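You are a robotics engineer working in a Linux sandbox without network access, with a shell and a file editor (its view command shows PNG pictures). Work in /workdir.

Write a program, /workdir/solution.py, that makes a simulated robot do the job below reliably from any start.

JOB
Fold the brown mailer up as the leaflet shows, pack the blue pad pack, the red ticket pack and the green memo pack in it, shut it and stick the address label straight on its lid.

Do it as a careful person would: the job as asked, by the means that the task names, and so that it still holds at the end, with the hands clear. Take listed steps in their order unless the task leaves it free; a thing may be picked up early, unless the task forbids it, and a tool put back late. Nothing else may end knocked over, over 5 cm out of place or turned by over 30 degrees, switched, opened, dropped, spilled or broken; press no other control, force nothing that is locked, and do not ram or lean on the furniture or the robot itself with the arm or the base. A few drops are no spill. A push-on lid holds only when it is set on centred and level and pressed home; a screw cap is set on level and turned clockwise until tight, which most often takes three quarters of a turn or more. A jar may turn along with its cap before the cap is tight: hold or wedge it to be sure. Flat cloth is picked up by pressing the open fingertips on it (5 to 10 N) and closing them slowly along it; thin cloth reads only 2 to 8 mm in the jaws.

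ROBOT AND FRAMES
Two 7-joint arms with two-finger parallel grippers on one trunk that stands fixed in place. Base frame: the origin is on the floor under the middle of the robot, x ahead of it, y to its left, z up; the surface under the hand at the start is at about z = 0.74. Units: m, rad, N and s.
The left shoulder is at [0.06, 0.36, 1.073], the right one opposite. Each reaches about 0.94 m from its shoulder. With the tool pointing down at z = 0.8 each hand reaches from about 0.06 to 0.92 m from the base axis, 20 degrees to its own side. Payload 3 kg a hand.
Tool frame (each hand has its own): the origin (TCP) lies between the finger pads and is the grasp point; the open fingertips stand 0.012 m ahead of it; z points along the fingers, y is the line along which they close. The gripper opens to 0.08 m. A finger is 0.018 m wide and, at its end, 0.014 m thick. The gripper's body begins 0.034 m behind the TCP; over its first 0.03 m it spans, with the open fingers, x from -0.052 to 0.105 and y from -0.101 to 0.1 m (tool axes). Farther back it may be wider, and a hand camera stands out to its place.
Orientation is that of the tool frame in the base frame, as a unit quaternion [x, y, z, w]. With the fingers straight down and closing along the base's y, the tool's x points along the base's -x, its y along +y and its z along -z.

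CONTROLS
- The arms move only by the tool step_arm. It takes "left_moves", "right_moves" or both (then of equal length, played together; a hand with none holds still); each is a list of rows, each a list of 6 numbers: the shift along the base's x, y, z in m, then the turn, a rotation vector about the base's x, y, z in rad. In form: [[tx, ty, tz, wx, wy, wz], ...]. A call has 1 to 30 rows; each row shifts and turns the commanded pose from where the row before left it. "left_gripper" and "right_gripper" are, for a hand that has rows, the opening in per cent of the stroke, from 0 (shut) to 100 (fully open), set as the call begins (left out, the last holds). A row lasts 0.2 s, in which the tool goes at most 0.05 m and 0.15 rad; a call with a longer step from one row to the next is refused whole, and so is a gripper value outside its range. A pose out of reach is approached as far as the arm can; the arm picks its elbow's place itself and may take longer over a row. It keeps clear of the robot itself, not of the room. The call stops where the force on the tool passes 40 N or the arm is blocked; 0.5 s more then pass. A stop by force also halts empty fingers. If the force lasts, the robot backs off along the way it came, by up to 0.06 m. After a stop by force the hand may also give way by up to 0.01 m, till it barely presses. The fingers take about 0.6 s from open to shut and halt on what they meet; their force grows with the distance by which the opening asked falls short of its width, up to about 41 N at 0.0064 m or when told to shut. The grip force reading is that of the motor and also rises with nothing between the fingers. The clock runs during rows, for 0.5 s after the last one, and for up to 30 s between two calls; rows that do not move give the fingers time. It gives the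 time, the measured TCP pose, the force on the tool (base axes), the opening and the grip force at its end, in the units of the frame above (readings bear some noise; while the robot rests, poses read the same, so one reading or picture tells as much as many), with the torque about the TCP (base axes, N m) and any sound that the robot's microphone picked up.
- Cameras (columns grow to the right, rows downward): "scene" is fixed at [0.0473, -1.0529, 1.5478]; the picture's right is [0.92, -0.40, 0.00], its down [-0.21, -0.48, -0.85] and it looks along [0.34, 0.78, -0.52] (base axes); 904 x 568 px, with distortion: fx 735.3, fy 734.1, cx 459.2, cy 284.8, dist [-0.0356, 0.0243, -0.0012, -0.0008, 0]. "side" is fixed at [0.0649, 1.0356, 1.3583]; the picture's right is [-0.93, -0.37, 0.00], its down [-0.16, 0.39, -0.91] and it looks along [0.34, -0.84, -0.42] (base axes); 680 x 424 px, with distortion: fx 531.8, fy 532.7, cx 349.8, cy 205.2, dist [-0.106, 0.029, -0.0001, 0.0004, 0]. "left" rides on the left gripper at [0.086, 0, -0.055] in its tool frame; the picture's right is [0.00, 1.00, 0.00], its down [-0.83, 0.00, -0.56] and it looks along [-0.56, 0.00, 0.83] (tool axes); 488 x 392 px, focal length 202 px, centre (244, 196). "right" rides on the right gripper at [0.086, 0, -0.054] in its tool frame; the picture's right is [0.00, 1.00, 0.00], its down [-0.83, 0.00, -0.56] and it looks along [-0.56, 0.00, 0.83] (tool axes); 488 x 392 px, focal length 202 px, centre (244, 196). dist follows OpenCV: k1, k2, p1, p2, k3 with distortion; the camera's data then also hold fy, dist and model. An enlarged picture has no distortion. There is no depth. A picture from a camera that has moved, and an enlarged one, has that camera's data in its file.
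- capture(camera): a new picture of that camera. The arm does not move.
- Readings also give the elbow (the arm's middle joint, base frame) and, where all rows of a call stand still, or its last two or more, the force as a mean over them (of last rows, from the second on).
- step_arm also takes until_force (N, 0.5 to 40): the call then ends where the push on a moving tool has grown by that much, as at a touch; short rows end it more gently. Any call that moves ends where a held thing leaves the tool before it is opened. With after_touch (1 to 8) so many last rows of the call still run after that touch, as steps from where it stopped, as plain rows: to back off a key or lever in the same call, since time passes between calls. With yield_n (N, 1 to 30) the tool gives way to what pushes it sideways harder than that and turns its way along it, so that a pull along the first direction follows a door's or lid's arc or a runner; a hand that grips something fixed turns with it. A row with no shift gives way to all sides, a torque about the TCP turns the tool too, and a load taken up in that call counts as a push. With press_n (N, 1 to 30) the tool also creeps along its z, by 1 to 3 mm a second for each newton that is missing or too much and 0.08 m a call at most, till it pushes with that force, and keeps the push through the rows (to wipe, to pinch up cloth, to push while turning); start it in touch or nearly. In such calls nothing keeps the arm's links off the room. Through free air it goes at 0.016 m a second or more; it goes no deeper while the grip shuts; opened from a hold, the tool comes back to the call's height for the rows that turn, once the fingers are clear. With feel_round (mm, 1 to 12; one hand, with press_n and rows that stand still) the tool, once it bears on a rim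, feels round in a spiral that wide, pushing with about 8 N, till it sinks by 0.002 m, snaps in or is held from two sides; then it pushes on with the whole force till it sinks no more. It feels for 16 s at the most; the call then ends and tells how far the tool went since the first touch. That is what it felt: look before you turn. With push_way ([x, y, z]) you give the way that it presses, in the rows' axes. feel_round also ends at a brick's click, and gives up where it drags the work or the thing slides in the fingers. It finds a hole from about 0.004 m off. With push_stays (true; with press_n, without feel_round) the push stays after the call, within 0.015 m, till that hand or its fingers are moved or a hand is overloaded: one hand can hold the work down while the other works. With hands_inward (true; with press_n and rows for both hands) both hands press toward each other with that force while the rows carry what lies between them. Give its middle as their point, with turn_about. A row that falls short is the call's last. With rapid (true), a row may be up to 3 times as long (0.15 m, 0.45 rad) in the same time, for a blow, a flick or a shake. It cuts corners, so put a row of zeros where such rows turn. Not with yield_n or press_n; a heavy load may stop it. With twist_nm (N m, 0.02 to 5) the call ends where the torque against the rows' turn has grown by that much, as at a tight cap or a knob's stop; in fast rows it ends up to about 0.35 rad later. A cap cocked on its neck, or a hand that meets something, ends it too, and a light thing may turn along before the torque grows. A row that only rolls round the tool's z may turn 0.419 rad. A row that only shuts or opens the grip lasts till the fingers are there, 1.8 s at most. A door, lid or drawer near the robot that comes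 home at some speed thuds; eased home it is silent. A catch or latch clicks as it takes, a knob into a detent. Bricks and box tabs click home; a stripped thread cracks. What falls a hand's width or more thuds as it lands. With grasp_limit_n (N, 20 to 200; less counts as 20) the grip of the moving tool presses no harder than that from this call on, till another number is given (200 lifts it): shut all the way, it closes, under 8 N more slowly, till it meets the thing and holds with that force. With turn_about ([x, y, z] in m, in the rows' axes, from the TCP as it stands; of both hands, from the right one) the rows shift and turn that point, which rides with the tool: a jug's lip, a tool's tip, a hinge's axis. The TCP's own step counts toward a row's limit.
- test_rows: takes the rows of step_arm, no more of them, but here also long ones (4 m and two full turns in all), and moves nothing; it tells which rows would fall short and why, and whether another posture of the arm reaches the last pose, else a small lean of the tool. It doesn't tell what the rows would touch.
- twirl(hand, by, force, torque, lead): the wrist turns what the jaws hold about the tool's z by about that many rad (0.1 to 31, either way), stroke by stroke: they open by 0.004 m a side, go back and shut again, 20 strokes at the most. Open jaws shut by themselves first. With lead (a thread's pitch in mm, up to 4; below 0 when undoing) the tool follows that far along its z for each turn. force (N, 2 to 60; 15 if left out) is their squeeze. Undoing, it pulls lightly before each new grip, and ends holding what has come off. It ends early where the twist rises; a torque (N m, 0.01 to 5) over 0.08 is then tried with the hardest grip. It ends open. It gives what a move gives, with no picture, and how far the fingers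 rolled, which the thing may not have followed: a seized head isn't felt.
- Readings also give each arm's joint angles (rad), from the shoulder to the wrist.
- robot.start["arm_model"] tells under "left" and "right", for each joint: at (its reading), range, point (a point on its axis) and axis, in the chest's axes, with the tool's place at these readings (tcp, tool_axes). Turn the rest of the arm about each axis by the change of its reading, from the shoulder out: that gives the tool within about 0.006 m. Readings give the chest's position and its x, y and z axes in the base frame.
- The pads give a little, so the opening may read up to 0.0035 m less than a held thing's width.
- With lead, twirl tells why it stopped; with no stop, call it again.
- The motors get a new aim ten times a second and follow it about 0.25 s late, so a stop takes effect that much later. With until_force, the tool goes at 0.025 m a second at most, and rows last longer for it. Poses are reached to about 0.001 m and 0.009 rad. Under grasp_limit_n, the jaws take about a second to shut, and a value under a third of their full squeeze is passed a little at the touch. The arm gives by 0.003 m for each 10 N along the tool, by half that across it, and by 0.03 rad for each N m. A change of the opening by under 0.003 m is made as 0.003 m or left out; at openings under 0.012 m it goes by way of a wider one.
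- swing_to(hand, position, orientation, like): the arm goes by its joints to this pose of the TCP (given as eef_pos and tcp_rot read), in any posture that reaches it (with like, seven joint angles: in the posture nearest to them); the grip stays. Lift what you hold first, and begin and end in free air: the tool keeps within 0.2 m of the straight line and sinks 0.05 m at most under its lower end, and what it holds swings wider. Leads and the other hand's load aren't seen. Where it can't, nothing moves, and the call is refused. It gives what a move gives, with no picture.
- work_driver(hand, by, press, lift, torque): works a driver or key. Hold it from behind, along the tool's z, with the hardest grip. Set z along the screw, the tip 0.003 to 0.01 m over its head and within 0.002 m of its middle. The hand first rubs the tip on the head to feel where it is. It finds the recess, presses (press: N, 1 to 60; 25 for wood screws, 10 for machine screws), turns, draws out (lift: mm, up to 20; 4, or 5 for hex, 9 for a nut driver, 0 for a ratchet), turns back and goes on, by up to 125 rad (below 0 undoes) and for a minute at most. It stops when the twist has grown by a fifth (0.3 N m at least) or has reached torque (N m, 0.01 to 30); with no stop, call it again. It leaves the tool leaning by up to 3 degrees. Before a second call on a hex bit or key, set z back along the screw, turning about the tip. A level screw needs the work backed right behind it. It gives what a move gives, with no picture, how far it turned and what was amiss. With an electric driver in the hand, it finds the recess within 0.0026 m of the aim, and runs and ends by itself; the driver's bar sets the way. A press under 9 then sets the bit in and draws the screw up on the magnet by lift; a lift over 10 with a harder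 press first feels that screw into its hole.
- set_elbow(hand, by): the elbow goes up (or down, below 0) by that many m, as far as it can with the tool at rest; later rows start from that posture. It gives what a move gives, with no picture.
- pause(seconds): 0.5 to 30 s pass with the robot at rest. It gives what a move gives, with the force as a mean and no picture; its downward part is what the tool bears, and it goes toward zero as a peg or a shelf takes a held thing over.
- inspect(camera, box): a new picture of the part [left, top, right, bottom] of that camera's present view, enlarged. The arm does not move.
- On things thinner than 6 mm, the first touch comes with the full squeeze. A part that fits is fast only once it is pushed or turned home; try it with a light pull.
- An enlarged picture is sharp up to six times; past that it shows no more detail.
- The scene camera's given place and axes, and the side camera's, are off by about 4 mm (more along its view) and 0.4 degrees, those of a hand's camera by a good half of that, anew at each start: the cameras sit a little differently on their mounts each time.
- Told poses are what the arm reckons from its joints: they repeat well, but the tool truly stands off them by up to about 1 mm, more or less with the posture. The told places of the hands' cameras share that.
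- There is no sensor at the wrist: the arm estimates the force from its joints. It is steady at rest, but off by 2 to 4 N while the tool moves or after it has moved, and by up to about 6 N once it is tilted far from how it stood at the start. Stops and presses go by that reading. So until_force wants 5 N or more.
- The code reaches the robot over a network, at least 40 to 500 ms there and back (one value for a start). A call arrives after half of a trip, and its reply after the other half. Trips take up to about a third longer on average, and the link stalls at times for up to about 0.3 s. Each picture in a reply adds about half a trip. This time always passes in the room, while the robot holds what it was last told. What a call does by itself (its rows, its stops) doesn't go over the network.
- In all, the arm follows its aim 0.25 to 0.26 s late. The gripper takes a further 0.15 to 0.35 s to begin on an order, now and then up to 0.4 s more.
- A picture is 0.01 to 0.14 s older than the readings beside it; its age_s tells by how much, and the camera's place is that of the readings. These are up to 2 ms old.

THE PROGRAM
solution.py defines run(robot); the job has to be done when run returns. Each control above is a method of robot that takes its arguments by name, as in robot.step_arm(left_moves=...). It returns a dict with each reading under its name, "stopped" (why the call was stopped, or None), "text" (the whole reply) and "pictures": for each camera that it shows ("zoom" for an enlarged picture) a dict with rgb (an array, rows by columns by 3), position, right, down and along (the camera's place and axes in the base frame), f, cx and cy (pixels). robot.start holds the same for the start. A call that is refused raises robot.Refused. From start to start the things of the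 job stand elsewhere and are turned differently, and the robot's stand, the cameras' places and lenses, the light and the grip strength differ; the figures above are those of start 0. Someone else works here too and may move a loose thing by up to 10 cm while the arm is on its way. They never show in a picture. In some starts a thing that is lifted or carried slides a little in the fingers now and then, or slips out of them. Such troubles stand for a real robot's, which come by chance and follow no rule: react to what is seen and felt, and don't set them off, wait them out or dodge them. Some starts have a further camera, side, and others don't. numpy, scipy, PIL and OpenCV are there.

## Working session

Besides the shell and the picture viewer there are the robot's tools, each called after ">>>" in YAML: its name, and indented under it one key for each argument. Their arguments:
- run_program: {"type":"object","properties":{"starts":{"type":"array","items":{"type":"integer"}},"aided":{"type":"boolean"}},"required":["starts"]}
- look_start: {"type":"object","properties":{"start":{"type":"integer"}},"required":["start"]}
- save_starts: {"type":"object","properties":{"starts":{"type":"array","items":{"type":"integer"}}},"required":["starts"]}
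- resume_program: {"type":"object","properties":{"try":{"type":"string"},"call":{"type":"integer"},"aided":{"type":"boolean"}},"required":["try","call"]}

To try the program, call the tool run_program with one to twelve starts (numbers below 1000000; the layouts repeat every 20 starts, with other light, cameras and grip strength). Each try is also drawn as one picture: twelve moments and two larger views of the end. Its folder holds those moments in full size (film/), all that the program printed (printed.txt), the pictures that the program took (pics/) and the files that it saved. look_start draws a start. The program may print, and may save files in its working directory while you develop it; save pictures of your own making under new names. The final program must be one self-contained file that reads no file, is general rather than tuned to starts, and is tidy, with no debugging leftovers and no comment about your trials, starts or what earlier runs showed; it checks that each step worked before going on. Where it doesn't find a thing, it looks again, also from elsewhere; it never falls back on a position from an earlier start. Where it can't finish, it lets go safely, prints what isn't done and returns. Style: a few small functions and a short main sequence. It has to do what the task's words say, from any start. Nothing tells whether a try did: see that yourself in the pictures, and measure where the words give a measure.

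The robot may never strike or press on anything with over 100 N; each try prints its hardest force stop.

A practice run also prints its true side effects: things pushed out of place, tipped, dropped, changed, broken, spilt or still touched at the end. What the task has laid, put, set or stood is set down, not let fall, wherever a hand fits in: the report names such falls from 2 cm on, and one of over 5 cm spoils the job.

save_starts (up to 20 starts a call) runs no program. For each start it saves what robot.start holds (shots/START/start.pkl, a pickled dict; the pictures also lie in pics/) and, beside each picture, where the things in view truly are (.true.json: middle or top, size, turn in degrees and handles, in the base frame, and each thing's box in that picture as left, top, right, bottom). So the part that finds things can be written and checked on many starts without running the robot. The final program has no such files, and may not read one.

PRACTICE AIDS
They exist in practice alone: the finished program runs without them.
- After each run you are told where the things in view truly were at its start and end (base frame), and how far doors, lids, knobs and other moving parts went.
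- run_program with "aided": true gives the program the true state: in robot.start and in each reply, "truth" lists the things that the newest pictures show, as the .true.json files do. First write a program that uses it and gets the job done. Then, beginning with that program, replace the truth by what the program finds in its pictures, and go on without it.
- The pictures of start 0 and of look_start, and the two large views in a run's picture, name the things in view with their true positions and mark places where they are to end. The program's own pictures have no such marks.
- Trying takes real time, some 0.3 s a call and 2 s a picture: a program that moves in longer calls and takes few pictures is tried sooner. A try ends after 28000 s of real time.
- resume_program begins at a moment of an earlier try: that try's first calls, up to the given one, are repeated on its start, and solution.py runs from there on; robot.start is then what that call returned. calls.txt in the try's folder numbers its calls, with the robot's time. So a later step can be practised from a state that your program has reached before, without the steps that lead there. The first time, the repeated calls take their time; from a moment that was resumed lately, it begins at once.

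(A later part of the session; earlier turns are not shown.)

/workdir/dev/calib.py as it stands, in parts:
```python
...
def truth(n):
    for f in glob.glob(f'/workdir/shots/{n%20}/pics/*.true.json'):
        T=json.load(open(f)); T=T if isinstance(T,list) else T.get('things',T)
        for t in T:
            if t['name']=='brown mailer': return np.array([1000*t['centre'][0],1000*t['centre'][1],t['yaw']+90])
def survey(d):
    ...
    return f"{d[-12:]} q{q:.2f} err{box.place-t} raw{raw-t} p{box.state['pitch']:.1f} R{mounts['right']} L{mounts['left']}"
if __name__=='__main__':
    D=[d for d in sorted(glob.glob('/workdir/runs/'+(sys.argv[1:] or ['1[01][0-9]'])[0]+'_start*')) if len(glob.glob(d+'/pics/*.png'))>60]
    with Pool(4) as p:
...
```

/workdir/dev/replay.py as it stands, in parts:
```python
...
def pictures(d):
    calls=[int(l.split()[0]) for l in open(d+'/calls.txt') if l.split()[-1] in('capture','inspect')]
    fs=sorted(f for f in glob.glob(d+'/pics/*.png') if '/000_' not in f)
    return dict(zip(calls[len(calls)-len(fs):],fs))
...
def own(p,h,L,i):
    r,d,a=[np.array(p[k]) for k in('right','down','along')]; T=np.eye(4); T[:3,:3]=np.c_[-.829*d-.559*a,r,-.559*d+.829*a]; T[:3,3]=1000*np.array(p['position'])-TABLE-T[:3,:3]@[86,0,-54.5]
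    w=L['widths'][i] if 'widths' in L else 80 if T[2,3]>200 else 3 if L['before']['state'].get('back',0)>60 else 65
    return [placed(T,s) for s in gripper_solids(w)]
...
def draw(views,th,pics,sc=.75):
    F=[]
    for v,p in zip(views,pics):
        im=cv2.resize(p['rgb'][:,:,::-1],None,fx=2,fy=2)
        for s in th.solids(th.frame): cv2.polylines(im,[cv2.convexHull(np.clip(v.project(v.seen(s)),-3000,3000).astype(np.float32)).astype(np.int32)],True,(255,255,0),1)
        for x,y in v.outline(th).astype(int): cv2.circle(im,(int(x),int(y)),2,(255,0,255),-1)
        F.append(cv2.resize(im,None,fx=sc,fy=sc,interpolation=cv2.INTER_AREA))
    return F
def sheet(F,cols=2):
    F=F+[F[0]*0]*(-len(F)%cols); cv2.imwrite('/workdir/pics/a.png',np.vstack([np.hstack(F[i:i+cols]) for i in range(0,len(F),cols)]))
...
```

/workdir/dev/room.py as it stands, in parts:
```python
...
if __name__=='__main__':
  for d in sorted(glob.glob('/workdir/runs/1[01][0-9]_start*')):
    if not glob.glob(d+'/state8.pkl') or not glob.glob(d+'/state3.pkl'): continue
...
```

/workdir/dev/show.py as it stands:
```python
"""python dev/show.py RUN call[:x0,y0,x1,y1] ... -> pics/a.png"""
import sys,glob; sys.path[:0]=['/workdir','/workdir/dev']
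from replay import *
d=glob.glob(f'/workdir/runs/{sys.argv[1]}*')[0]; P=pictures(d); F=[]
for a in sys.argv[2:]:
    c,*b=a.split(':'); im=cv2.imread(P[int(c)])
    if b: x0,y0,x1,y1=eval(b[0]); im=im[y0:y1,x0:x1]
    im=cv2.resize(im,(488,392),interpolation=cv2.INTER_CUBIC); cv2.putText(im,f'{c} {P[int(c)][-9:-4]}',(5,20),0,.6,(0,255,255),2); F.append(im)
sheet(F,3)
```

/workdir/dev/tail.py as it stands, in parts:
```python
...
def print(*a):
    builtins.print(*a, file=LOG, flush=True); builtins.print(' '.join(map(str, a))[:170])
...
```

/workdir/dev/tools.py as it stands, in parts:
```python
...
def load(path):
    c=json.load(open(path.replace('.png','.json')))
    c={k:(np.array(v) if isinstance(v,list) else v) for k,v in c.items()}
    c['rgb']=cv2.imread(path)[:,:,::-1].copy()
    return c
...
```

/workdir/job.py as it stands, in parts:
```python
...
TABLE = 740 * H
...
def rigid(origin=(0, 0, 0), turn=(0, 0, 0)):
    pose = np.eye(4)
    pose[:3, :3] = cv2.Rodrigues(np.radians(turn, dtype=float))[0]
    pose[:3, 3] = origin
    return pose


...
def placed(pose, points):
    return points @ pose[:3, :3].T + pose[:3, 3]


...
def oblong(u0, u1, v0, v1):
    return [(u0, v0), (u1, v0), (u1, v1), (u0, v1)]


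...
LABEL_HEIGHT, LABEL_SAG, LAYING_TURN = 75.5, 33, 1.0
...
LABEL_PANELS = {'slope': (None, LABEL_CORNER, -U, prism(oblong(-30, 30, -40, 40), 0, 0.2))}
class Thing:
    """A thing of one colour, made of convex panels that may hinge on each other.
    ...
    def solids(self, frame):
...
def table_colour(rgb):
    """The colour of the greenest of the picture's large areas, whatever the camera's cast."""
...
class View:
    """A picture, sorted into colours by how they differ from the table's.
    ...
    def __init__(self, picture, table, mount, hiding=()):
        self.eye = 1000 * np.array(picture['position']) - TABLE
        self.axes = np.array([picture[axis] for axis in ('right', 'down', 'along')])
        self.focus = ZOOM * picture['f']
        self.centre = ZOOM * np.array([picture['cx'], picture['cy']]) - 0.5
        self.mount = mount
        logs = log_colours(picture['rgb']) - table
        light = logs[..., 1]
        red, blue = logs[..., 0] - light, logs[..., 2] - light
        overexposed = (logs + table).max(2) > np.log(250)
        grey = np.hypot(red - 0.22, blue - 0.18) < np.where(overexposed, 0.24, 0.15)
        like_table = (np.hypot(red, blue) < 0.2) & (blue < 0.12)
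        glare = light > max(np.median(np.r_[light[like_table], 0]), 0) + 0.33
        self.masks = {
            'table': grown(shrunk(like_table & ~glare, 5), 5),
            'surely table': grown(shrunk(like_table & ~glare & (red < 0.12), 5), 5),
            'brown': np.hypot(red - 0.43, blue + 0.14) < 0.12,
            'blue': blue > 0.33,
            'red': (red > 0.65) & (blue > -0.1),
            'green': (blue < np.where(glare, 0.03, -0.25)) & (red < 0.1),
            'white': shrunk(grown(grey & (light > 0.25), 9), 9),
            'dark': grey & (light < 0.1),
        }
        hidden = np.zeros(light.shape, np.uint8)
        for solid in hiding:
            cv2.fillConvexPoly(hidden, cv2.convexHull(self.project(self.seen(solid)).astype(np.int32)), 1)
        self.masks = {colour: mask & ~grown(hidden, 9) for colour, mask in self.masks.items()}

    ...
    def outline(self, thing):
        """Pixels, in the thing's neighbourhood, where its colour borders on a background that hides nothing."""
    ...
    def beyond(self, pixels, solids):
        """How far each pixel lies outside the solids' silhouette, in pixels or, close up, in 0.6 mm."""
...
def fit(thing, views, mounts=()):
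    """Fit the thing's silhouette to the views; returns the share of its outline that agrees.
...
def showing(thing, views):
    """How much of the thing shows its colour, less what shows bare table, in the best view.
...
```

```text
truly, at the start (base frame, m): brown mailer middle [0.503, 0.141, 0.741], turned -106.0 degrees; blue pad pack middle [0.684, 0.288, 0.748], turned 145.0 degrees; brown mailer inside top [0.507, 0.14, 0.743], turned -106.0 degrees; red ticket pack middle [0.444, 0.41, 0.748], turned -79.0 degrees; green memo pack middle [0.631, 0.412, 0.748], turned 97.0 degrees; address label middle [0.611, -0.201, 0.816], turned -74.0 degrees; brown mailer left inner wall middle [0.559, 0.328, 0.741], turned to -0.0 degrees (shut 90.0, open 0.0); brown mailer left wall top middle [0.548, 0.292, 0.741], turned to -0.0 degrees (shut 90.0, open 0.0); label feeder middle [0.662, -0.187, 0.777], turned -74.0 degrees; brown mailer left front ear middle [0.45, 0.263, 0.741], turned to -0.0 degrees (shut 90.0, open 0.0); brown mailer left outer wall middle [0.537, 0.255, 0.741], turned to -0.0 degrees (shut 90.0, open 0.0); brown mailer right lid wing middle [0.64, -0.002, 0.741], turned to 0.0 degrees (shut 90.0, open 0.0); brown mailer left back ear middle [0.614, 0.215, 0.741], turned to 0.0 degrees (shut 90.0, open 0.0); brown mailer right back ear middle [0.556, 0.018, 0.741], turned to 0.0 degrees (shut 90.0, open 0.0); brown mailer tuck flap middle [0.747, 0.069, 0.741], turned to -0.0 degrees (shut 90.0, open 0.0); brown mailer lid middle [0.668, 0.092, 0.741], turned to -0.0 degrees (shut 90.0, open 0.0)
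truly, at the end (base frame, m): brown mailer middle [0.502, 0.004, 0.741], turned -91.0 degrees; blue pad pack middle [0.503, 0.005, 0.751], turned -90.0 degrees; brown mailer inside top [0.506, 0.004, 0.743], turned -91.0 degrees; red ticket pack middle [0.503, 0.007, 0.767], turned 90.0 degrees; green memo pack middle [0.502, 0.01, 0.783], turned -92.0 degrees; address label middle [0.504, -0.015, 0.812], turned -92.0 degrees; brown mailer right wall top middle [0.501, -0.076, 0.813], turned to 90.3 degrees (shut 90.0, open 0.0); brown mailer left wall top middle [0.503, 0.084, 0.813], turned to 88.8 degrees (shut 90.0, open 0.0); brown mailer right outer wall middle [0.501, -0.08, 0.777], turned to 89.6 degrees (shut 90.0, open 0.0); brown mailer right front ear middle [0.472, -0.076, 0.776], turned to 89.5 degrees (shut 90.0, open 0.0); brown mailer left outer wall middle [0.503, 0.087, 0.777], turned to 89.6 degrees (shut 90.0, open 0.0); brown mailer right lid wing middle [0.503, -0.067, 0.784], turned to 91.9 degrees (shut 90.0, open 0.0); brown mailer left front ear middle [0.474, 0.084, 0.776], turned to 89.5 degrees (shut 90.0, open 0.0); brown mailer right inner wall middle [0.501, -0.073, 0.778], turned to 89.1 degrees (shut 90.0, open 0.0); brown mailer left lid wing middle [0.505, 0.076, 0.784], turned to 89.2 degrees (shut 90.0, open 0.0); brown mailer left inner wall middle [0.503, 0.08, 0.778], turned to 90.6 degrees (shut 90.0, open 0.0)
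truly, parts that move: brown mailer left inner wall turns from 90 (shut) to 0 (open) degrees: -0 at the start, -0 to 118.8 on the way, 90.6 at the end; brown mailer left wall top turns from 90 (shut) to 0 (open) degrees: -0 at the start, -0 to 90.5 on the way, 88.8 at the end; brown mailer left front ear turns from 90 (shut) to 0 (open) degrees: -0 at the start, -12.1 to 151.9 on the way, 89.5 at the end; brown mailer left outer wall turns from 90 (shut) to 0 (open) degrees: -0 at the start, -0 to 90.3 on the way, 89.6 at the end; brown mailer right lid wing turns from 90 (shut) to 0 (open) degrees: 0 at the start, -11.9 to 164.4 on the way, 91.9 at the end; brown mailer left back ear turns from 90 (shut) to 0 (open) degrees: 0 at the start, -18.1 to 152.7 on the way, 89.5 at the end; brown mailer right back ear turns from 90 (shut) to 0 (open) degrees: 0 at the start, -18.1 to 168.8 on the way, 90 at the end; brown mailer tuck flap turns from 90 (shut) to 0 (open) degrees: -0 at the start, -0 to 115.2 on the way, 88.1 at the end
done

start 201: the program ran to its end; ended at 1396 s after 585 calls; force stops 0; side effects: none; picture: runs/119_start201/film.png
truly, at the start (base frame, m): brown mailer middle [0.408, -0.011, 0.741], turned -88.0 degrees; blue pad pack middle [0.54, 0.321, 0.748], turned -169.0 degrees; brown mailer inside top [0.412, -0.011, 0.743], turned -88.0 degrees; red ticket pack middle [0.585, 0.218, 0.748], turned -166.0 degrees; green memo pack middle [0.34, 0.358, 0.748], turned 65.0 degrees; address label middle [0.501, -0.231, 0.816], turned -75.0 degrees; label feeder middle [0.552, -0.217, 0.777], turned -75.0 degrees; brown mailer right lid wing middle [0.583, -0.102, 0.741], turned to 0.0 degrees (shut 90.0, open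 0.0); brown mailer right back ear middle [0.497, -0.11, 0.741], turned to 0.0 degrees (shut 90.0, open 0.0); brown mailer lid middle [0.58, -0.004, 0.741], turned to -0.0 degrees (shut 90.0, open 0.0); brown mailer back wall middle [0.495, -0.007, 0.741], turned to -0.0 degrees (shut 90.0, open 0.0); brown mailer tuck flap middle [0.661, 0.0, 0.741], turned to -0.0 degrees (shut 90.0, open 0.0); brown mailer right outer wall middle [0.413, -0.13, 0.741], turned to -0.0 degrees (shut 90.0, open 0.0); brown mailer right wall top middle [0.414, -0.169, 0.741], turned to -0.0 degrees (shut 90.0, open 0.0); brown mailer left inner wall middle [0.399, 0.185, 0.741], turned to -0.0 degrees (shut 90.0, open 0.0); brown mailer right inner wall middle [0.416, -0.207, 0.741], turned to -0.0 degrees (shut 90.0, open 0.0)
truly, at the end (base frame, m): brown mailer middle [0.505, 0.025, 0.741], turned -98.0 degrees; blue pad pack middle [0.504, 0.028, 0.751], turned -98.0 degrees; brown mailer inside top [0.509, 0.024, 0.743], turned -98.0 degrees; red ticket pack middle [0.504, 0.029, 0.767], turned -98.0 degrees; green memo pack middle [0.504, 0.029, 0.783], turned 82.0 degrees; address label middle [0.505, 0.005, 0.812], turned -98.0 degrees; label feeder middle [0.552, -0.217, 0.777], turned -75.0 degrees; brown mailer right wall top middle [0.493, -0.055, 0.812], turned to 91.1 degrees (shut 90.0, open 0.0); brown mailer left wall top middle [0.516, 0.104, 0.813], turned to 90.3 degrees (shut 90.0, open 0.0); brown mailer right outer wall middle [0.493, -0.058, 0.777], turned to 89.6 degrees (shut 90.0, open 0.0); brown mailer left front ear middle [0.487, 0.108, 0.776], turned to 89.5 degrees (shut 90.0, open 0.0); brown mailer right lid wing middle [0.497, -0.046, 0.784],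 turned to 92.5 degrees (shut 90.0, open 0.0); brown mailer right inner wall middle [0.494, -0.051, 0.778], turned to 88.3 degrees (shut 90.0, open 0.0); brown mailer right back ear middle [0.521, -0.058, 0.775], turned to 89.9 degrees (shut 90.0, open 0.0); brown mailer right front ear middle [0.465, -0.05, 0.776], turned to 89.5 degrees (shut 90.0, open 0.0); brown mailer left outer wall middle [0.517, 0.108, 0.777], turned to 89.6 degrees (shut 90.0, open 0.0)
truly, parts that move: brown mailer right lid wing turns from 90 (shut) to 0 (open) degrees: 0 at the start, -12.4 to 166.1 on the way, 92.5 at the end; brown mailer right back ear turns from 90 (shut) to 0 (open) degrees: 0 at the start, -21.3 to 166.6 on the way, 89.9 at the end; brown mailer lid turns from 90 (shut) to 0 (open) degrees: -0 at the start, -102.1 to 91.5 on the way, 91.5 at the end; brown mailer back wall turns from 90 (shut) to 0 (open) degrees: -0 at the start, -0 to 145.6 on the way, 91 at the end; brown mailer tuck flap turns from 90 (shut) to 0 (open) degrees: -0 at the start, -0 to 114.4 on the way, 88.1 at the end; brown mailer right outer wall turns from 90 (shut) to 0 (open) degrees: -0 at the start, -0 to 90.4 on the way, 89.6 at the end; brown mailer right wall top turns from 90 (shut) to 0 (open) degrees: -0 at the start, -0.5 to 98.9 on the way, 91.1 at the end; brown mailer left inner wall turns from 90 (shut) to 0 (open) degrees: -0 at the start, -0 to 106.6 on the way, 89.1 at the end
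done

start 203: the program ran to its end; ended at 1401 s after 564 calls; force stops 0; side effects: none; picture: runs/119_start203/film.png
truly, at the start (base frame, m): brown mailer middle [0.373, -0.021, 0.741], turned -95.0 degrees; blue pad pack middle [0.556, 0.289, 0.748], turned 167.0 degrees; brown mailer inside top [0.377, -0.021, 0.743], turned -95.0 degrees; red ticket pack middle [0.641, 0.172, 0.748], turned -15.0 degrees; green memo pack middle [0.341, 0.314, 0.748], turned 158.0 degrees; address label middle [0.529, -0.271, 0.816], turned -108.0 degrees; brown mailer left inner wall middle [0.391, 0.174, 0.741], turned to -0.0 degrees (shut 90.0, open 0.0); brown mailer left wall top middle [0.388, 0.136, 0.741], turned to -0.0 degrees (shut 90.0, open 0.0); label feeder middle [0.579, -0.288, 0.777], turned -108.0 degrees; brown mailer right lid wing middle [0.534, -0.135, 0.741], turned to 0.0 degrees (shut 90.0, open 0.0); brown mailer left outer wall middle [0.384, 0.097, 0.741], turned to -0.0 degrees (shut 90.0, open 0.0); brown mailer right back ear middle [0.448, -0.131, 0.741], turned to 0.0 degrees (shut 90.0, open 0.0); brown mailer left back ear middle [0.467, 0.073, 0.741], turned to 0.0 degrees (shut 90.0, open 0.0); brown mailer lid middle [0.544, -0.037, 0.741], turned to -0.0 degrees (shut 90.0, open 0.0); brown mailer left lid wing middle [0.553, 0.06, 0.741], turned to 0.0 degrees (shut 90.0, open 0.0); brown mailer back wall middle [0.459, -0.029, 0.741], turned to -0.0 degrees (shut 90.0, open 0.0)
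truly, at the end (base frame, m): brown mailer middle [0.503, 0.007, 0.741], turned -98.0 degrees; blue pad pack middle [0.505, 0.007, 0.751], turned -98.0 degrees; brown mailer inside top [0.507, 0.006, 0.743], turned -98.0 degrees; red ticket pack middle [0.504, 0.006, 0.767], turned 82.0 degrees; green memo pack middle [0.504, 0.009, 0.783], turned 82.0 degrees; address label middle [0.501, -0.013, 0.812], turned -98.0 degrees; label feeder middle [0.579, -0.288, 0.777], turned -109.0 degrees; brown mailer right wall top middle [0.492, -0.073, 0.812], turned to 90.9 degrees (shut 90.0, open 0.0); brown mailer left wall top middle [0.514, 0.086, 0.813], turned to 90.0 degrees (shut 90.0, open 0.0); brown mailer right outer wall middle [0.492, -0.076, 0.777], turned to 89.6 degrees (shut 90.0, open 0.0); brown mailer left front ear middle [0.485, 0.09, 0.776], turned to 89.5 degrees (shut 90.0, open 0.0); brown mailer right lid wing middle [0.496, -0.065, 0.784], turned to 89.2 degrees (shut 90.0, open 0.0); brown mailer left outer wall middle [0.515, 0.089, 0.777], turned to 89.6 degrees (shut 90.0, open 0.0); brown mailer right inner wall middle [0.493, -0.069, 0.778], turned to 88.5 degrees (shut 90.0, open 0.0); brown mailer right back ear middle [0.52, -0.076, 0.775], turned to 90.0 degrees (shut 90.0, open 0.0); brown mailer left lid wing middle [0.515, 0.078, 0.784], turned to 89.2 degrees (shut 90.0, open 0.0)
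truly, parts that move: brown mailer left inner wall turns from 90 (shut) to 0 (open) degrees: -0 at the start, -0 to 109.9 on the way, 89.5 at the end; brown mailer left wall top turns from 90 (shut) to 0 (open) degrees: -0 at the start, -0 to 93.9 on the way, 90 at the end; brown mailer right lid wing turns from 90 (shut) to 0 (open) degrees: 0 at the start, -12.1 to 159.8 on the way, 89.2 at the end; brown mailer left outer wall turns from 90 (shut) to 0 (open) degrees: -0 at the start, -0 to 90.3 on the way, 89.6 at the end; brown mailer right back ear turns from 90 (shut) to 0 (open) degrees: 0 at the start, -24.2 to 166.8 on the way, 90 at the end; brown mailer left back ear turns from 90 (shut) to 0 (open) degrees: 0 at the start, -24.2 to 152.3 on the way, 89.5 at the end; brown mailer lid turns from 90 (shut) to 0 (open) degrees: -0 at the start, -102 to 91.5 on the way, 91.5 at the end; brown mailer left lid wing turns from 90 (shut) to 0 (open) degrees: 0 at the start, -1.4 to 158.8 on the way, 89.2 at the end
done

start 210: the program ran to its end; ended at 1318 s after 551 calls; force stops 0; side effects: none; picture: runs/119_start210/film.png
truly, at the start (base frame, m): brown mailer middle [0.527, -0.009, 0.741], turned -105.0 degrees; blue pad pack middle [0.729, 0.251, 0.748], turned 151.0 degrees; brown mailer inside top [0.531, -0.01, 0.743], turned -105.0 degrees; red ticket pack middle [0.733, 0.136, 0.748], turned 30.0 degrees; green memo pack middle [0.49, 0.24, 0.748], turned 83.0 degrees; address label middle [0.643, -0.295, 0.816], turned -89.0 degrees; label feeder middle [0.696, -0.293, 0.777], turned -89.0 degrees; brown mailer right lid wing middle [0.667, -0.148, 0.741], turned to 0.0 degrees (shut 90.0, open 0.0); brown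 mailer right back ear middle [0.583, -0.13, 0.741], turned to 0.0 degrees (shut 90.0, open 0.0); brown mailer lid middle [0.693, -0.053, 0.741], turned to -0.0 degrees (shut 90.0, open 0.0); brown mailer tuck flap middle [0.772, -0.074, 0.741], turned to -0.0 degrees (shut 90.0, open 0.0); brown mailer back wall middle [0.611, -0.031, 0.741], turned to -0.0 degrees (shut 90.0, open 0.0); brown mailer right outer wall middle [0.496, -0.124, 0.741], turned to -0.0 degrees (shut 90.0, open 0.0); brown mailer right wall top middle [0.486, -0.161, 0.741], turned to -0.0 degrees (shut 90.0, open 0.0); brown mailer right inner wall middle [0.476, -0.198, 0.741], turned to -0.0 degrees (shut 90.0, open 0.0); brown mailer left lid wing middle [0.718, 0.042, 0.741], turned to 0.0 degrees (shut 90.0, open 0.0)
truly, at the end (base frame, m): brown mailer middle [0.5, 0.003, 0.741], turned -90.0 degrees; blue pad pack middle [0.5, 0.004, 0.751], turned -89.0 degrees; brown mailer inside top [0.504, 0.003, 0.743], turned -90.0 degrees; red ticket pack middle [0.499, 0.003, 0.767], turned 90.0 degrees; green memo pack middle [0.501, 0.005, 0.783], turned 89.0 degrees; address label middle [0.501, -0.016, 0.812], turned -89.0 degrees; brown mailer right wall top middle [0.499, -0.078, 0.812], turned to 90.7 degrees (shut 90.0, open 0.0); brown mailer left wall top middle [0.5, 0.083, 0.813], turned to 89.6 degrees (shut 90.0, open 0.0); brown mailer right outer wall middle [0.499, -0.081, 0.777], turned to 89.6 degrees (shut 90.0, open 0.0); brown mailer right front ear middle [0.47, -0.077, 0.776], turned to 89.7 degrees (shut 90.0, open 0.0); brown mailer left outer wall middle [0.5, 0.086, 0.777], turned to 89.6 degrees (shut 90.0, open 0.0); brown mailer right lid wing middle [0.502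, -0.068, 0.784], turned to 92.4 degrees (shut 90.0, open 0.0); brown mailer right inner wall middle [0.499, -0.074, 0.778], turned to 88.7 degrees (shut 90.0, open 0.0); brown mailer left front ear middle [0.471, 0.083, 0.776], turned to 89.5 degrees (shut 90.0, open 0.0); brown mailer left lid wing middle [0.503, 0.074, 0.784], turned to 90.4 degrees (shut 90.0, open 0.0); brown mailer left inner wall middle [0.5, 0.079, 0.778], turned to 89.8 degrees (shut 90.0, open 0.0)
truly, parts that move: brown mailer right lid wing turns from 90 (shut) to 0 (open) degrees: 0 at the start, -12.6 to 165.9 on the way, 92.4 at the end; brown mailer right back ear turns from 90 (shut) to 0 (open) degrees: 0 at the start, -21.2 to 167.7 on the way, 90 at the end; brown mailer lid turns from 90 (shut) to 0 (open) degrees: -0 at the start, -101.7 to 91.5 on the way, 91.5 at the end; brown mailer tuck flap turns from 90 (shut) to 0 (open) degrees: -0 at the start, -0 to 114 on the way, 88.1 at the end; brown mailer back wall turns from 90 (shut) to 0 (open) degrees: -0 at the start, -0 to 145.5 on the way, 91.1 at the end; brown mailer right outer wall turns from 90 (shut) to 0 (open) degrees: -0 at the start, -0 to 90.4 on the way, 89.6 at the end; brown mailer right wall top turns from 90 (shut) to 0 (open) degrees: -0 at the start, -0.5 to 98.9 on the way, 90.7 at the end; brown mailer right inner wall turns from 90 (shut) to 0 (open) degrees: -0 at the start, -0 to 113.3 on the way, 88.7 at the end
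done
```

```bash
cd /workdir && export OMP_NUM_THREADS=1 OPENBLAS_NUM_THREADS=1 && cp solution.py /tmp/job_119.py && cp -r src /tmp/src_119 && sed -n 505,612p runs/119_start194/calls.txt | awk '{printf "%s:%s:%s  ", $1,int($2),substr($4,1,4)} END{print ""}'
```

```text
505:1202:step  506:1203:capt  507:1203:capt  508:1210:step  509:1210:capt  510:1210:capt  511:1217:step  512:1217:capt  513:1217:capt  514:1224:step  515:1225:capt  516:1225:capt  517:1225:capt  518:1226:capt  519:1226:capt  520:1227:capt  521:1234:step  522:1234:capt  523:1235:capt  524:1242:step  525:1242:capt  526:1242:capt  527:1249:step  528:1249:capt  529:1249:capt  530:1256:step  531:1257:capt  532:1257:capt  533:1264:step  534:1264:capt  535:1265:capt  536:1271:step  537:1272:capt  538:1272:capt  539:1279:step  540:1279:capt  541:1280:capt  542:1286:step  543:1287:capt  544:1287:capt  545:1287:capt  546:1288:capt  547:1288:capt  548:1289:capt  549:1296:step  550:1297:capt  551:1297:capt  552:1304:step  553:1304:capt  554:1304:capt  555:1311:step  556:1312:capt  557:1312:capt  558:1319:step  559:1319:capt  560:1319:capt  561:1326:step  562:1326:capt  563:1327:capt  564:1334:step  565:1334:capt  566:1334:capt  567:1341:step  568:1341:capt  569:1342:capt  570:1349:step  571:1349:capt  572:1349:capt  573:1350:capt  574:1350:capt  575:1351:capt  576:1351:capt  577:1359:step  578:1359:capt  579:1359:capt  580:1366:step  581:1366:capt  582:1367:capt  583:1374:step  584:1374:capt  585:1374:capt  586:1381:step  587:1381:capt  588:1382:capt  589:1389:step  590:1389:capt  591:1389:capt  592:1392:step  593:1395:step  594:1402:step  595:1404:step  596:1406:step  597:1406:capt  598:1408:step  599:1409:capt  600:1409:capt  601:1411:step  602:1414:swin  603:1416:step  604:1417:capt  605:1418:step  606:1418:capt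  607:1425:step  608:1430:step  609:1432:step  610:1434:step  611:1435:step  612:1437:step  
```

View /workdir/runs/119_start194/film.png

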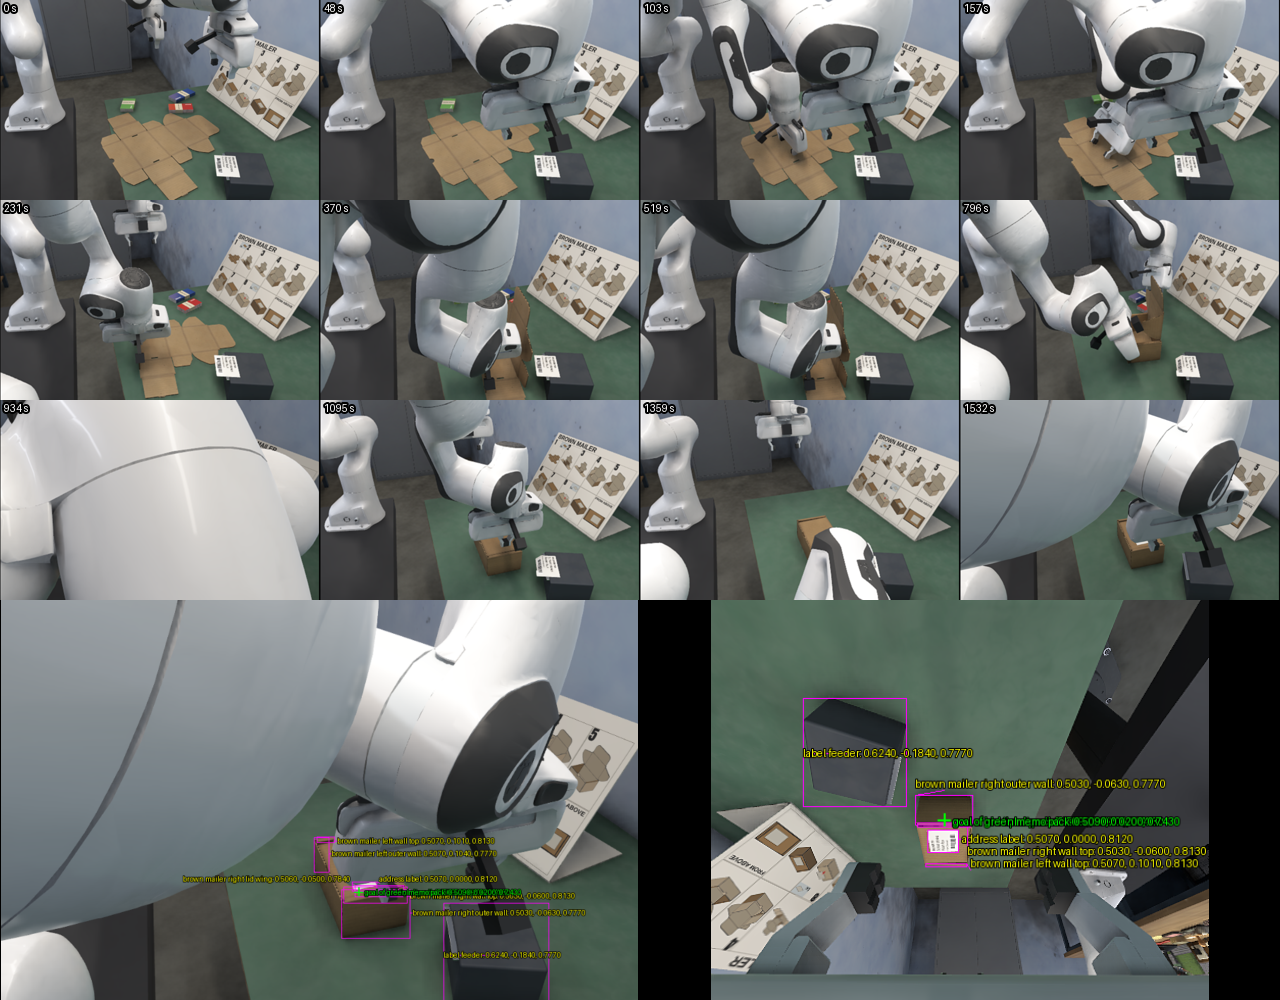

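```bash
cd /workdir && export OMP_NUM_THREADS=1 OPENBLAS_NUM_THREADS=1 && cat > /tmp/t.py <<'EOF'
import sys; sys.path[:0]=['/workdir','/workdir/dev']
from calib import *
d='/workdir/runs/119_start194'
box,vs,mounts,q,raw,pics=survey(d); P=pictures(d)
tc={'right':table_colour(pics[0]['rgb']),'left':table_colour(pics[1]['rgb'])}
def view(c,w):
    p=load(P[c]); h='left' if 'left' in P[c] else 'right'; return View(p,tc[h],mounts[h],own(p,h,{'widths':[w]},0)),p
th=Thing('address label','white',LABEL_PANELS); th.state.update(x=574,y=-165,yaw=-21,z=LABEL_HEIGHT); F=[]
for c,w in((519,80),(522,26),(525,80),(528,26),(584,80),(590,26)):
    (a,pa),(b,pb)=view(c,w),view(c+1,80); keep=dict(th.state)
    q=fit(th,[a,b]); print(c,th.place,f'q{q:.2f} s{showing(th,[a,b]):.2f}',[(len(v.outline(th)),np.percentile(v.beyond(v.outline(th),th.solids(th.frame)),[10,30,50,70,90]) if len(v.outline(th)) else 0) for v in(a,b)])
    if c in(519,522): F+=draw([a,b],th,[pa,pb])
    if q<.55: th.state.update(keep)
sheet(F)
EOF
python /tmp/t.py; grep -h "peel white" runs/1[01]*/log.txt | awk '{print $(NF-4)}' | sort | uniq -c | tr '\n' ' '
```

```text
519 [ 573.1 -166.   -21.3] q0.72 s1.00 [(633, array([ -0.1,   6.9, 102.5, 122.7, 138. ])), (373, array([  0.7,   1.9,   6.8, 103.3, 116.4]))]
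522 [ 572.5 -163.   -22.3] q0.54 s1.00 [(546, array([ 0.7, 15.6, 37.8, 67.6, 96.2])), (470, array([  1.6,  34.8,  53.8,  91.6, 123.7]))]
525 [ 573.3 -166.1  -21.5] q0.73 s1.00 [(629, array([ -0.1,   5.5, 102.1, 122.9, 138.5])), (544, array([  1.1,   6.1, 101.7, 109.9, 118.9]))]
528 [ 573.3 -163.7  -21.2] q0.53 s1.00 [(690, array([ 0.4, 12. , 35.8, 66.2, 97.5])), (466, array([  1.5,  33.9,  53.9,  85. , 120.5]))]
584 [ 574.6 -163.7  -21.2] q0.55 s1.00 [(577, array([ 0.6, 26.5, 51. , 75.1, 97.8])), (469, array([  1.9,  30.8,  54.6,  88.8, 119.1]))]
590 [ 573.8 -164.   -21.2] q0.55 s1.00 [(663, array([ 0.4, 11.7, 34.5, 64.4, 96.7])), (403, array([  1.4,  26.4,  50.3,  76.9, 110.7]))]
      1 q0.61       1 q0.64       1 q0.65       1 q0.66       4 q0.67       1 q0.68       3 q0.70       1 q0.71       3 q0.72       6 q0.73       2 q0.75       2 q0.76       1 q0.77       8 q0.78       1 q0.79       3 q0.80       2 q0.81       1 q0.84       1 q0.85       2 q0.87       1 q0.89       1 q0.91 
```

View /workdir/pics/a.png

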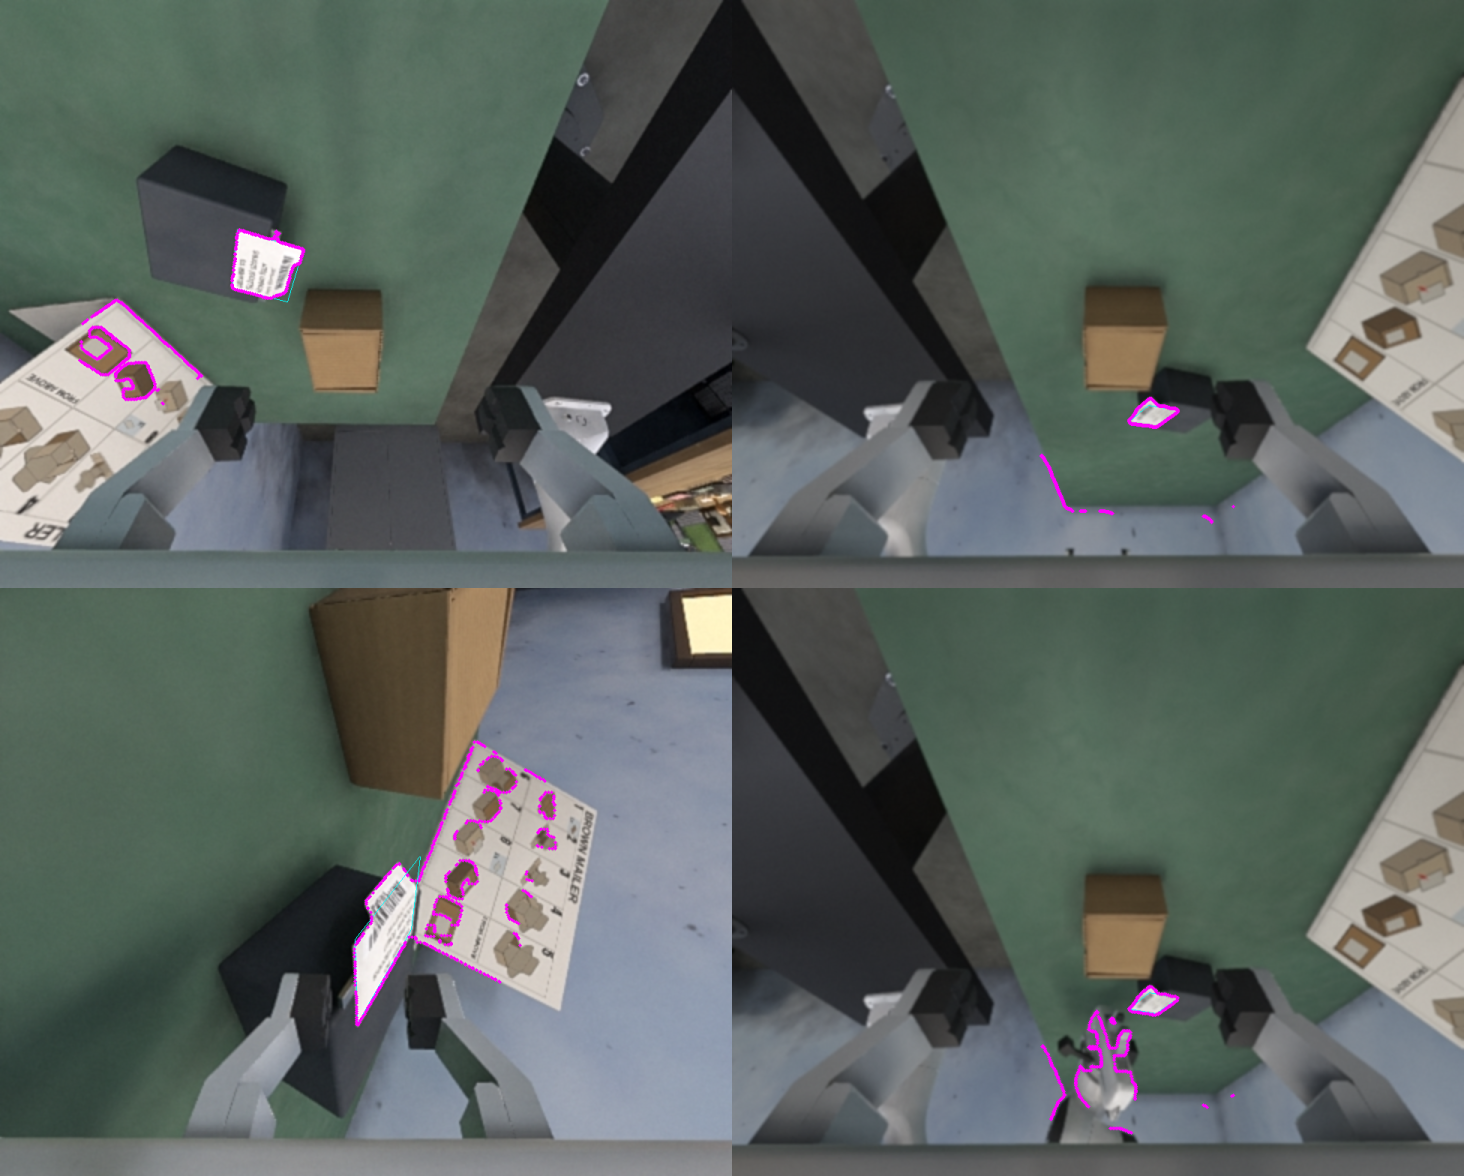

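```bash
cd /workdir && export OMP_NUM_THREADS=1 OPENBLAS_NUM_THREADS=1 && cat > dev/labelwatch.py <<'EOF'
"""python dev/labelwatch.py RUN: crops of the label on its feeder through a run"""
import sys; sys.path[:0]=['/workdir','/workdir/dev']
from calib import *
def label_truth(n):
    for f in glob.glob(f'/workdir/shots/{n%20}/pics/*.true.json'):
        T=json.load(open(f)); T=T if isinstance(T,list) else T.get('things',T)
        for t in T:
            if t['name']=='address label': return rigid((1000*t['centre'][0],1000*t['centre'][1],LABEL_HEIGHT),(t['yaw']+90)*H)
def crops(d,hand='right',size=120):
    P=pictures(d); L=label_truth(int(d.split('start')[1])); out=[]
    for c,f in P.items():
        if hand not in f: continue
        p=json.load(open(f[:-3]+'json')); eye=1000*np.array(p['position'])-TABLE; A=np.array([p[k] for k in('right','down','along')])
        q=(placed(L,np.array([(u,v,0) for u,v in oblong(-55,55,-55,55)],float))-eye)@A.T
        if q[:,2].min()<20 or eye[2]<220: continue
        px=q[:,:2]/q[:,2:]*202+(244,196)
        if px.min()<0 or px[:,0].max()>488 or px[:,1].max()>392: continue
        M=cv2.getPerspectiveTransform(px.astype(np.float32),np.float32([(size,size),(size,0),(0,0),(0,size)]))
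        im=cv2.warpPerspective(cv2.imread(f),M,(size,size),flags=cv2.INTER_CUBIC); cv2.putText(im,str(c),(2,14),0,.45,(0,255,255),1); out.append((c,im))
    return out
if __name__=='__main__':
    sheet([im for c,im in crops(glob.glob(f'/workdir/runs/{sys.argv[1]}*')[0])],12)
EOF
python dev/labelwatch.py 119_start194
```

```text
(no output)
```

View /workdir/pics/a.png

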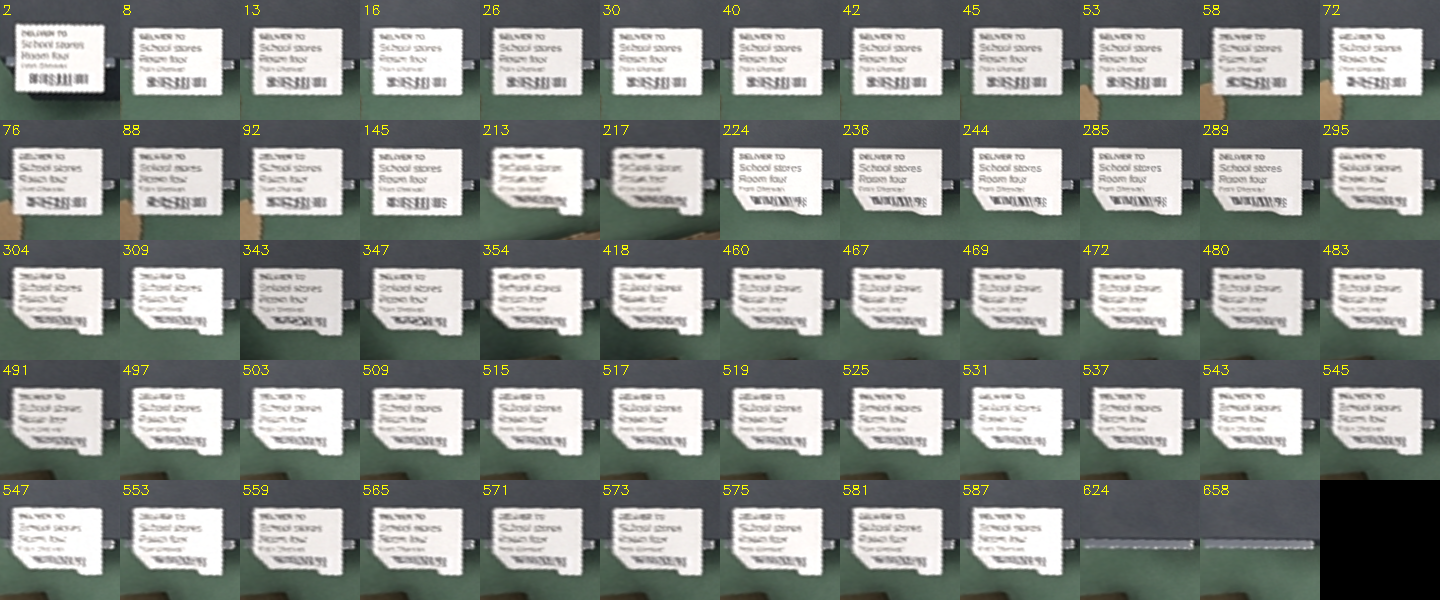

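```bash
cd /workdir && export OMP_NUM_THREADS=1 OPENBLAS_NUM_THREADS=1 && sed -n 140,216p runs/119_start194/calls.txt | awk '{printf "%s:%s:%s  ", $1,int($2),substr($4,1,4)} END{print ""}'; cat > /tmp/t.py <<'EOF'
import sys; sys.path[:0]=['/workdir','/workdir/dev']
from labelwatch import *
F=[]
for d in sorted(glob.glob('/workdir/runs/1[01][0-9]_start*')):
    if len(glob.glob(d+'/pics/*.png'))<110: continue
    C=[(c,im) for c,im in crops(d) if im[30:70,35:85].mean()>150]
    if not C: continue
    c,im=C[-1]; cv2.putText(im,d[-12:].replace('start',''),(30,114),0,.45,(0,255,255),1); F.append(im)
sheet(F,12); import shutil; shutil.copy('pics/a.png','pics/b.png')
P=pictures('/workdir/runs/119_start194'); print([c for c in P if 140<c<215])
EOF
python /tmp/t.py
```

```text
140:344:step  141:344:capt  142:344:capt  143:346:step  144:350:step  145:350:capt  146:350:capt  147:355:swin  148:359:step  149:359:capt  150:359:capt  151:361:step  152:363:step  153:365:step  154:369:step  155:371:step  156:371:capt  157:372:capt  158:375:step  159:379:step  160:382:step  161:388:step  162:393:step  163:396:step  164:400:step  165:403:step  166:404:step  167:404:capt  168:405:capt  169:410:step  170:416:step  171:420:step  172:423:step  173:427:step  174:427:capt  175:427:capt  176:435:step  177:439:step  178:441:step  179:445:step  180:447:swin  181:452:step  182:454:step  183:456:step  184:457:step  185:462:step  186:466:step  187:467:step  188:470:step  189:475:step  190:476:step  191:479:step  192:480:step  193:483:step  194:484:step  195:487:step  196:488:step  197:490:step  198:491:step  199:493:step  200:495:step  201:497:step  202:499:step  203:503:step  204:504:step  205:506:step  206:509:step  207:510:step  208:512:step  209:516:step  210:519:step  211:520:step  212:524:step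  213:525:capt  214:525:capt  215:532:swin  216:536:step  
[141, 142, 145, 146, 149, 150, 156, 157, 167, 168, 174, 175, 213, 214]
```

View /workdir/pics/b.png

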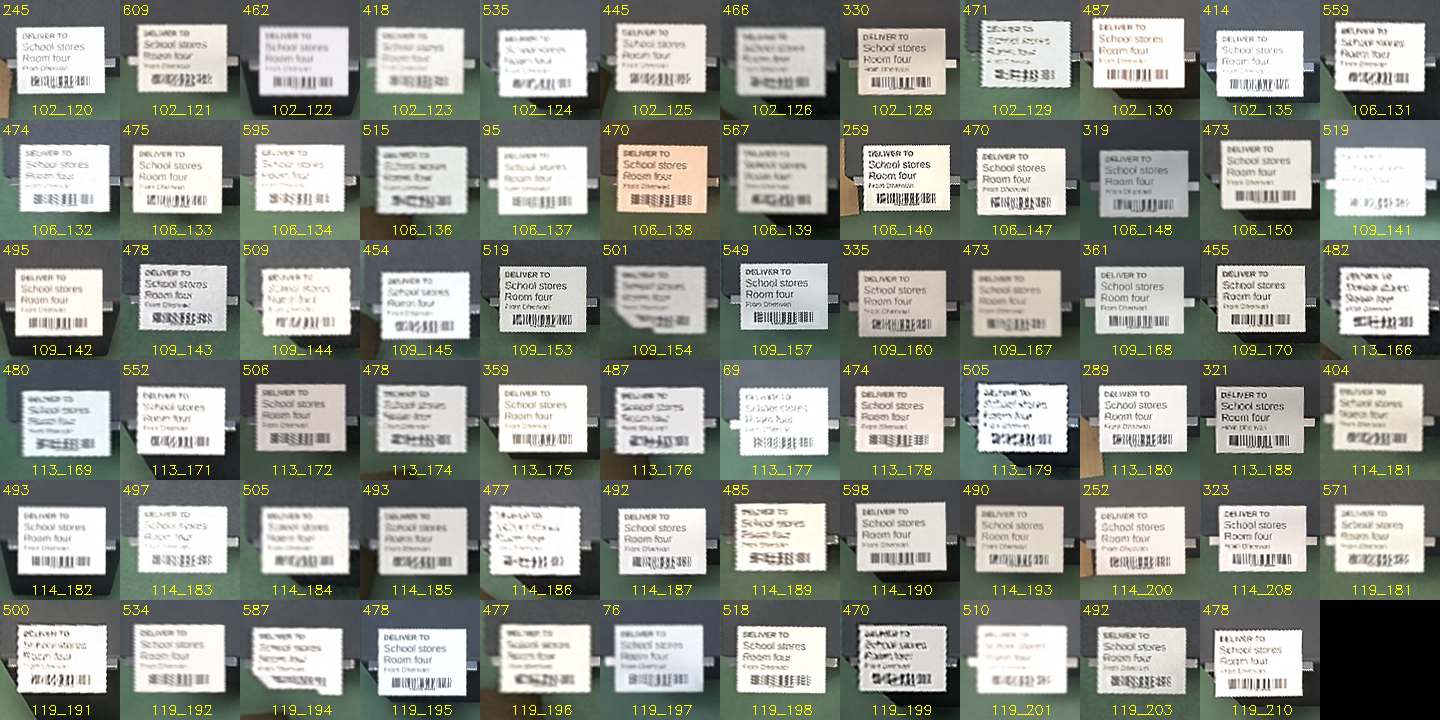

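```bash
cd /workdir && export OMP_NUM_THREADS=1 OPENBLAS_NUM_THREADS=1 && for r in 109_start154 113_start174 106_start134; do echo $r; grep -E "^==|place|lock_side|is_seated.*touch" runs/$r/log.txt | sed -n 1,22p | cut -c1-100 | tr '\n' ';'; echo; done; python dev/labelwatch.py 109_start154; cp pics/a.png pics/b.png; python dev/show.py 119_start194 149 156 157 167 174 175
```

```text
109_start154
== 0 find the things #0 0s cpu 0;== 1 make room #12 24s cpu 15;== 2 raise the front wall #41 93s cpu 20;  place [382.2  26.5  14.7];  place [382.8  25.9  15. ];== 3 raise the back wall #92 219s cpu 26;  place [426.   76.   -7.5];== 4 close the left side #145 363s cpu 33;  place [474.  -20.   -7.5];   #203 lock_side  ['heard: click'];   #206 lock_side touch [3, 2] ;== 5 close the right side #212 533s cpu 39;  place [474.  100.  -22.5];   #271 lock_side  ['heard: click'];   #274 lock_side touch [1, 1] ;== 6 fold the right wing #277 699s cpu 47;  place [462. -56. -15.];  place [462.  16. -15.];== 7 fold the left wing and the tuck #323 816s cpu 56;  place [510.   40.   -7.5];== 8 put the packs in #357 895s cpu 60;  place [486.  -8.   0.];
113_start174
== 0 find the things #0 0s cpu 0;== 1 make room #12 23s cpu 14;== 2 raise the front wall #41 94s cpu 20;  place [382.7  28.5  14.6];  place [383.2  26.7  15.1];== 3 raise the back wall #91 215s cpu 26;  place [426.   76.   -7.5];== 4 close the left side #145 356s cpu 32;  place [474.  -20.   -7.5];   #205 lock_side  ['heard: click'];   #208 is_seated touch [2, 1] ;== 5 close the right side #214 533s cpu 39;  place [474.  100.  -22.5];   #276 lock_side  ['heard: click'];   #279 is_seated touch [1, 1] ;== 6 fold the right wing #282 704s cpu 46;  place [462.  16. -15.];== 7 fold the left wing and the tuck #306 764s cpu 50;  place [510.   40.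   -7.5];== 8 put the packs in #340 846s cpu 55;  place [486.  -8.   0.];== 9 shut the lid #415 1007s cpu 64;
106_start134
== 0 find the things #0 0s cpu 0;== 1 make room #12 24s cpu 14;== 2 raise the front wall #41 93s cpu 18;  place [281.4  76.   15.1];  place [276.   74.8  14.3];  place [278.   77.3  14. ];  place [282.1  77.3  14.1];  place [277.7  73.7  13.9];  place [417.4  22.1  14. ];  place [417.3  21.7  14. ];  place [423.4  55.   16.6];  place [278.6  77.6  18. ];  place [277.6  74.8  17.1];  place [421.6  40.4  16.9];  place [416.7  29.6  16.9];  place [414.   46.5  17.4];  place [424.2  55.2  17.3];  place [405.1  14.8  17.4];  place [264.7  90.5  18.2];  place [281.2  69.7  15.9];  place [281.8  80.9  15.7];  place [283.3  77.2  15.7];
```

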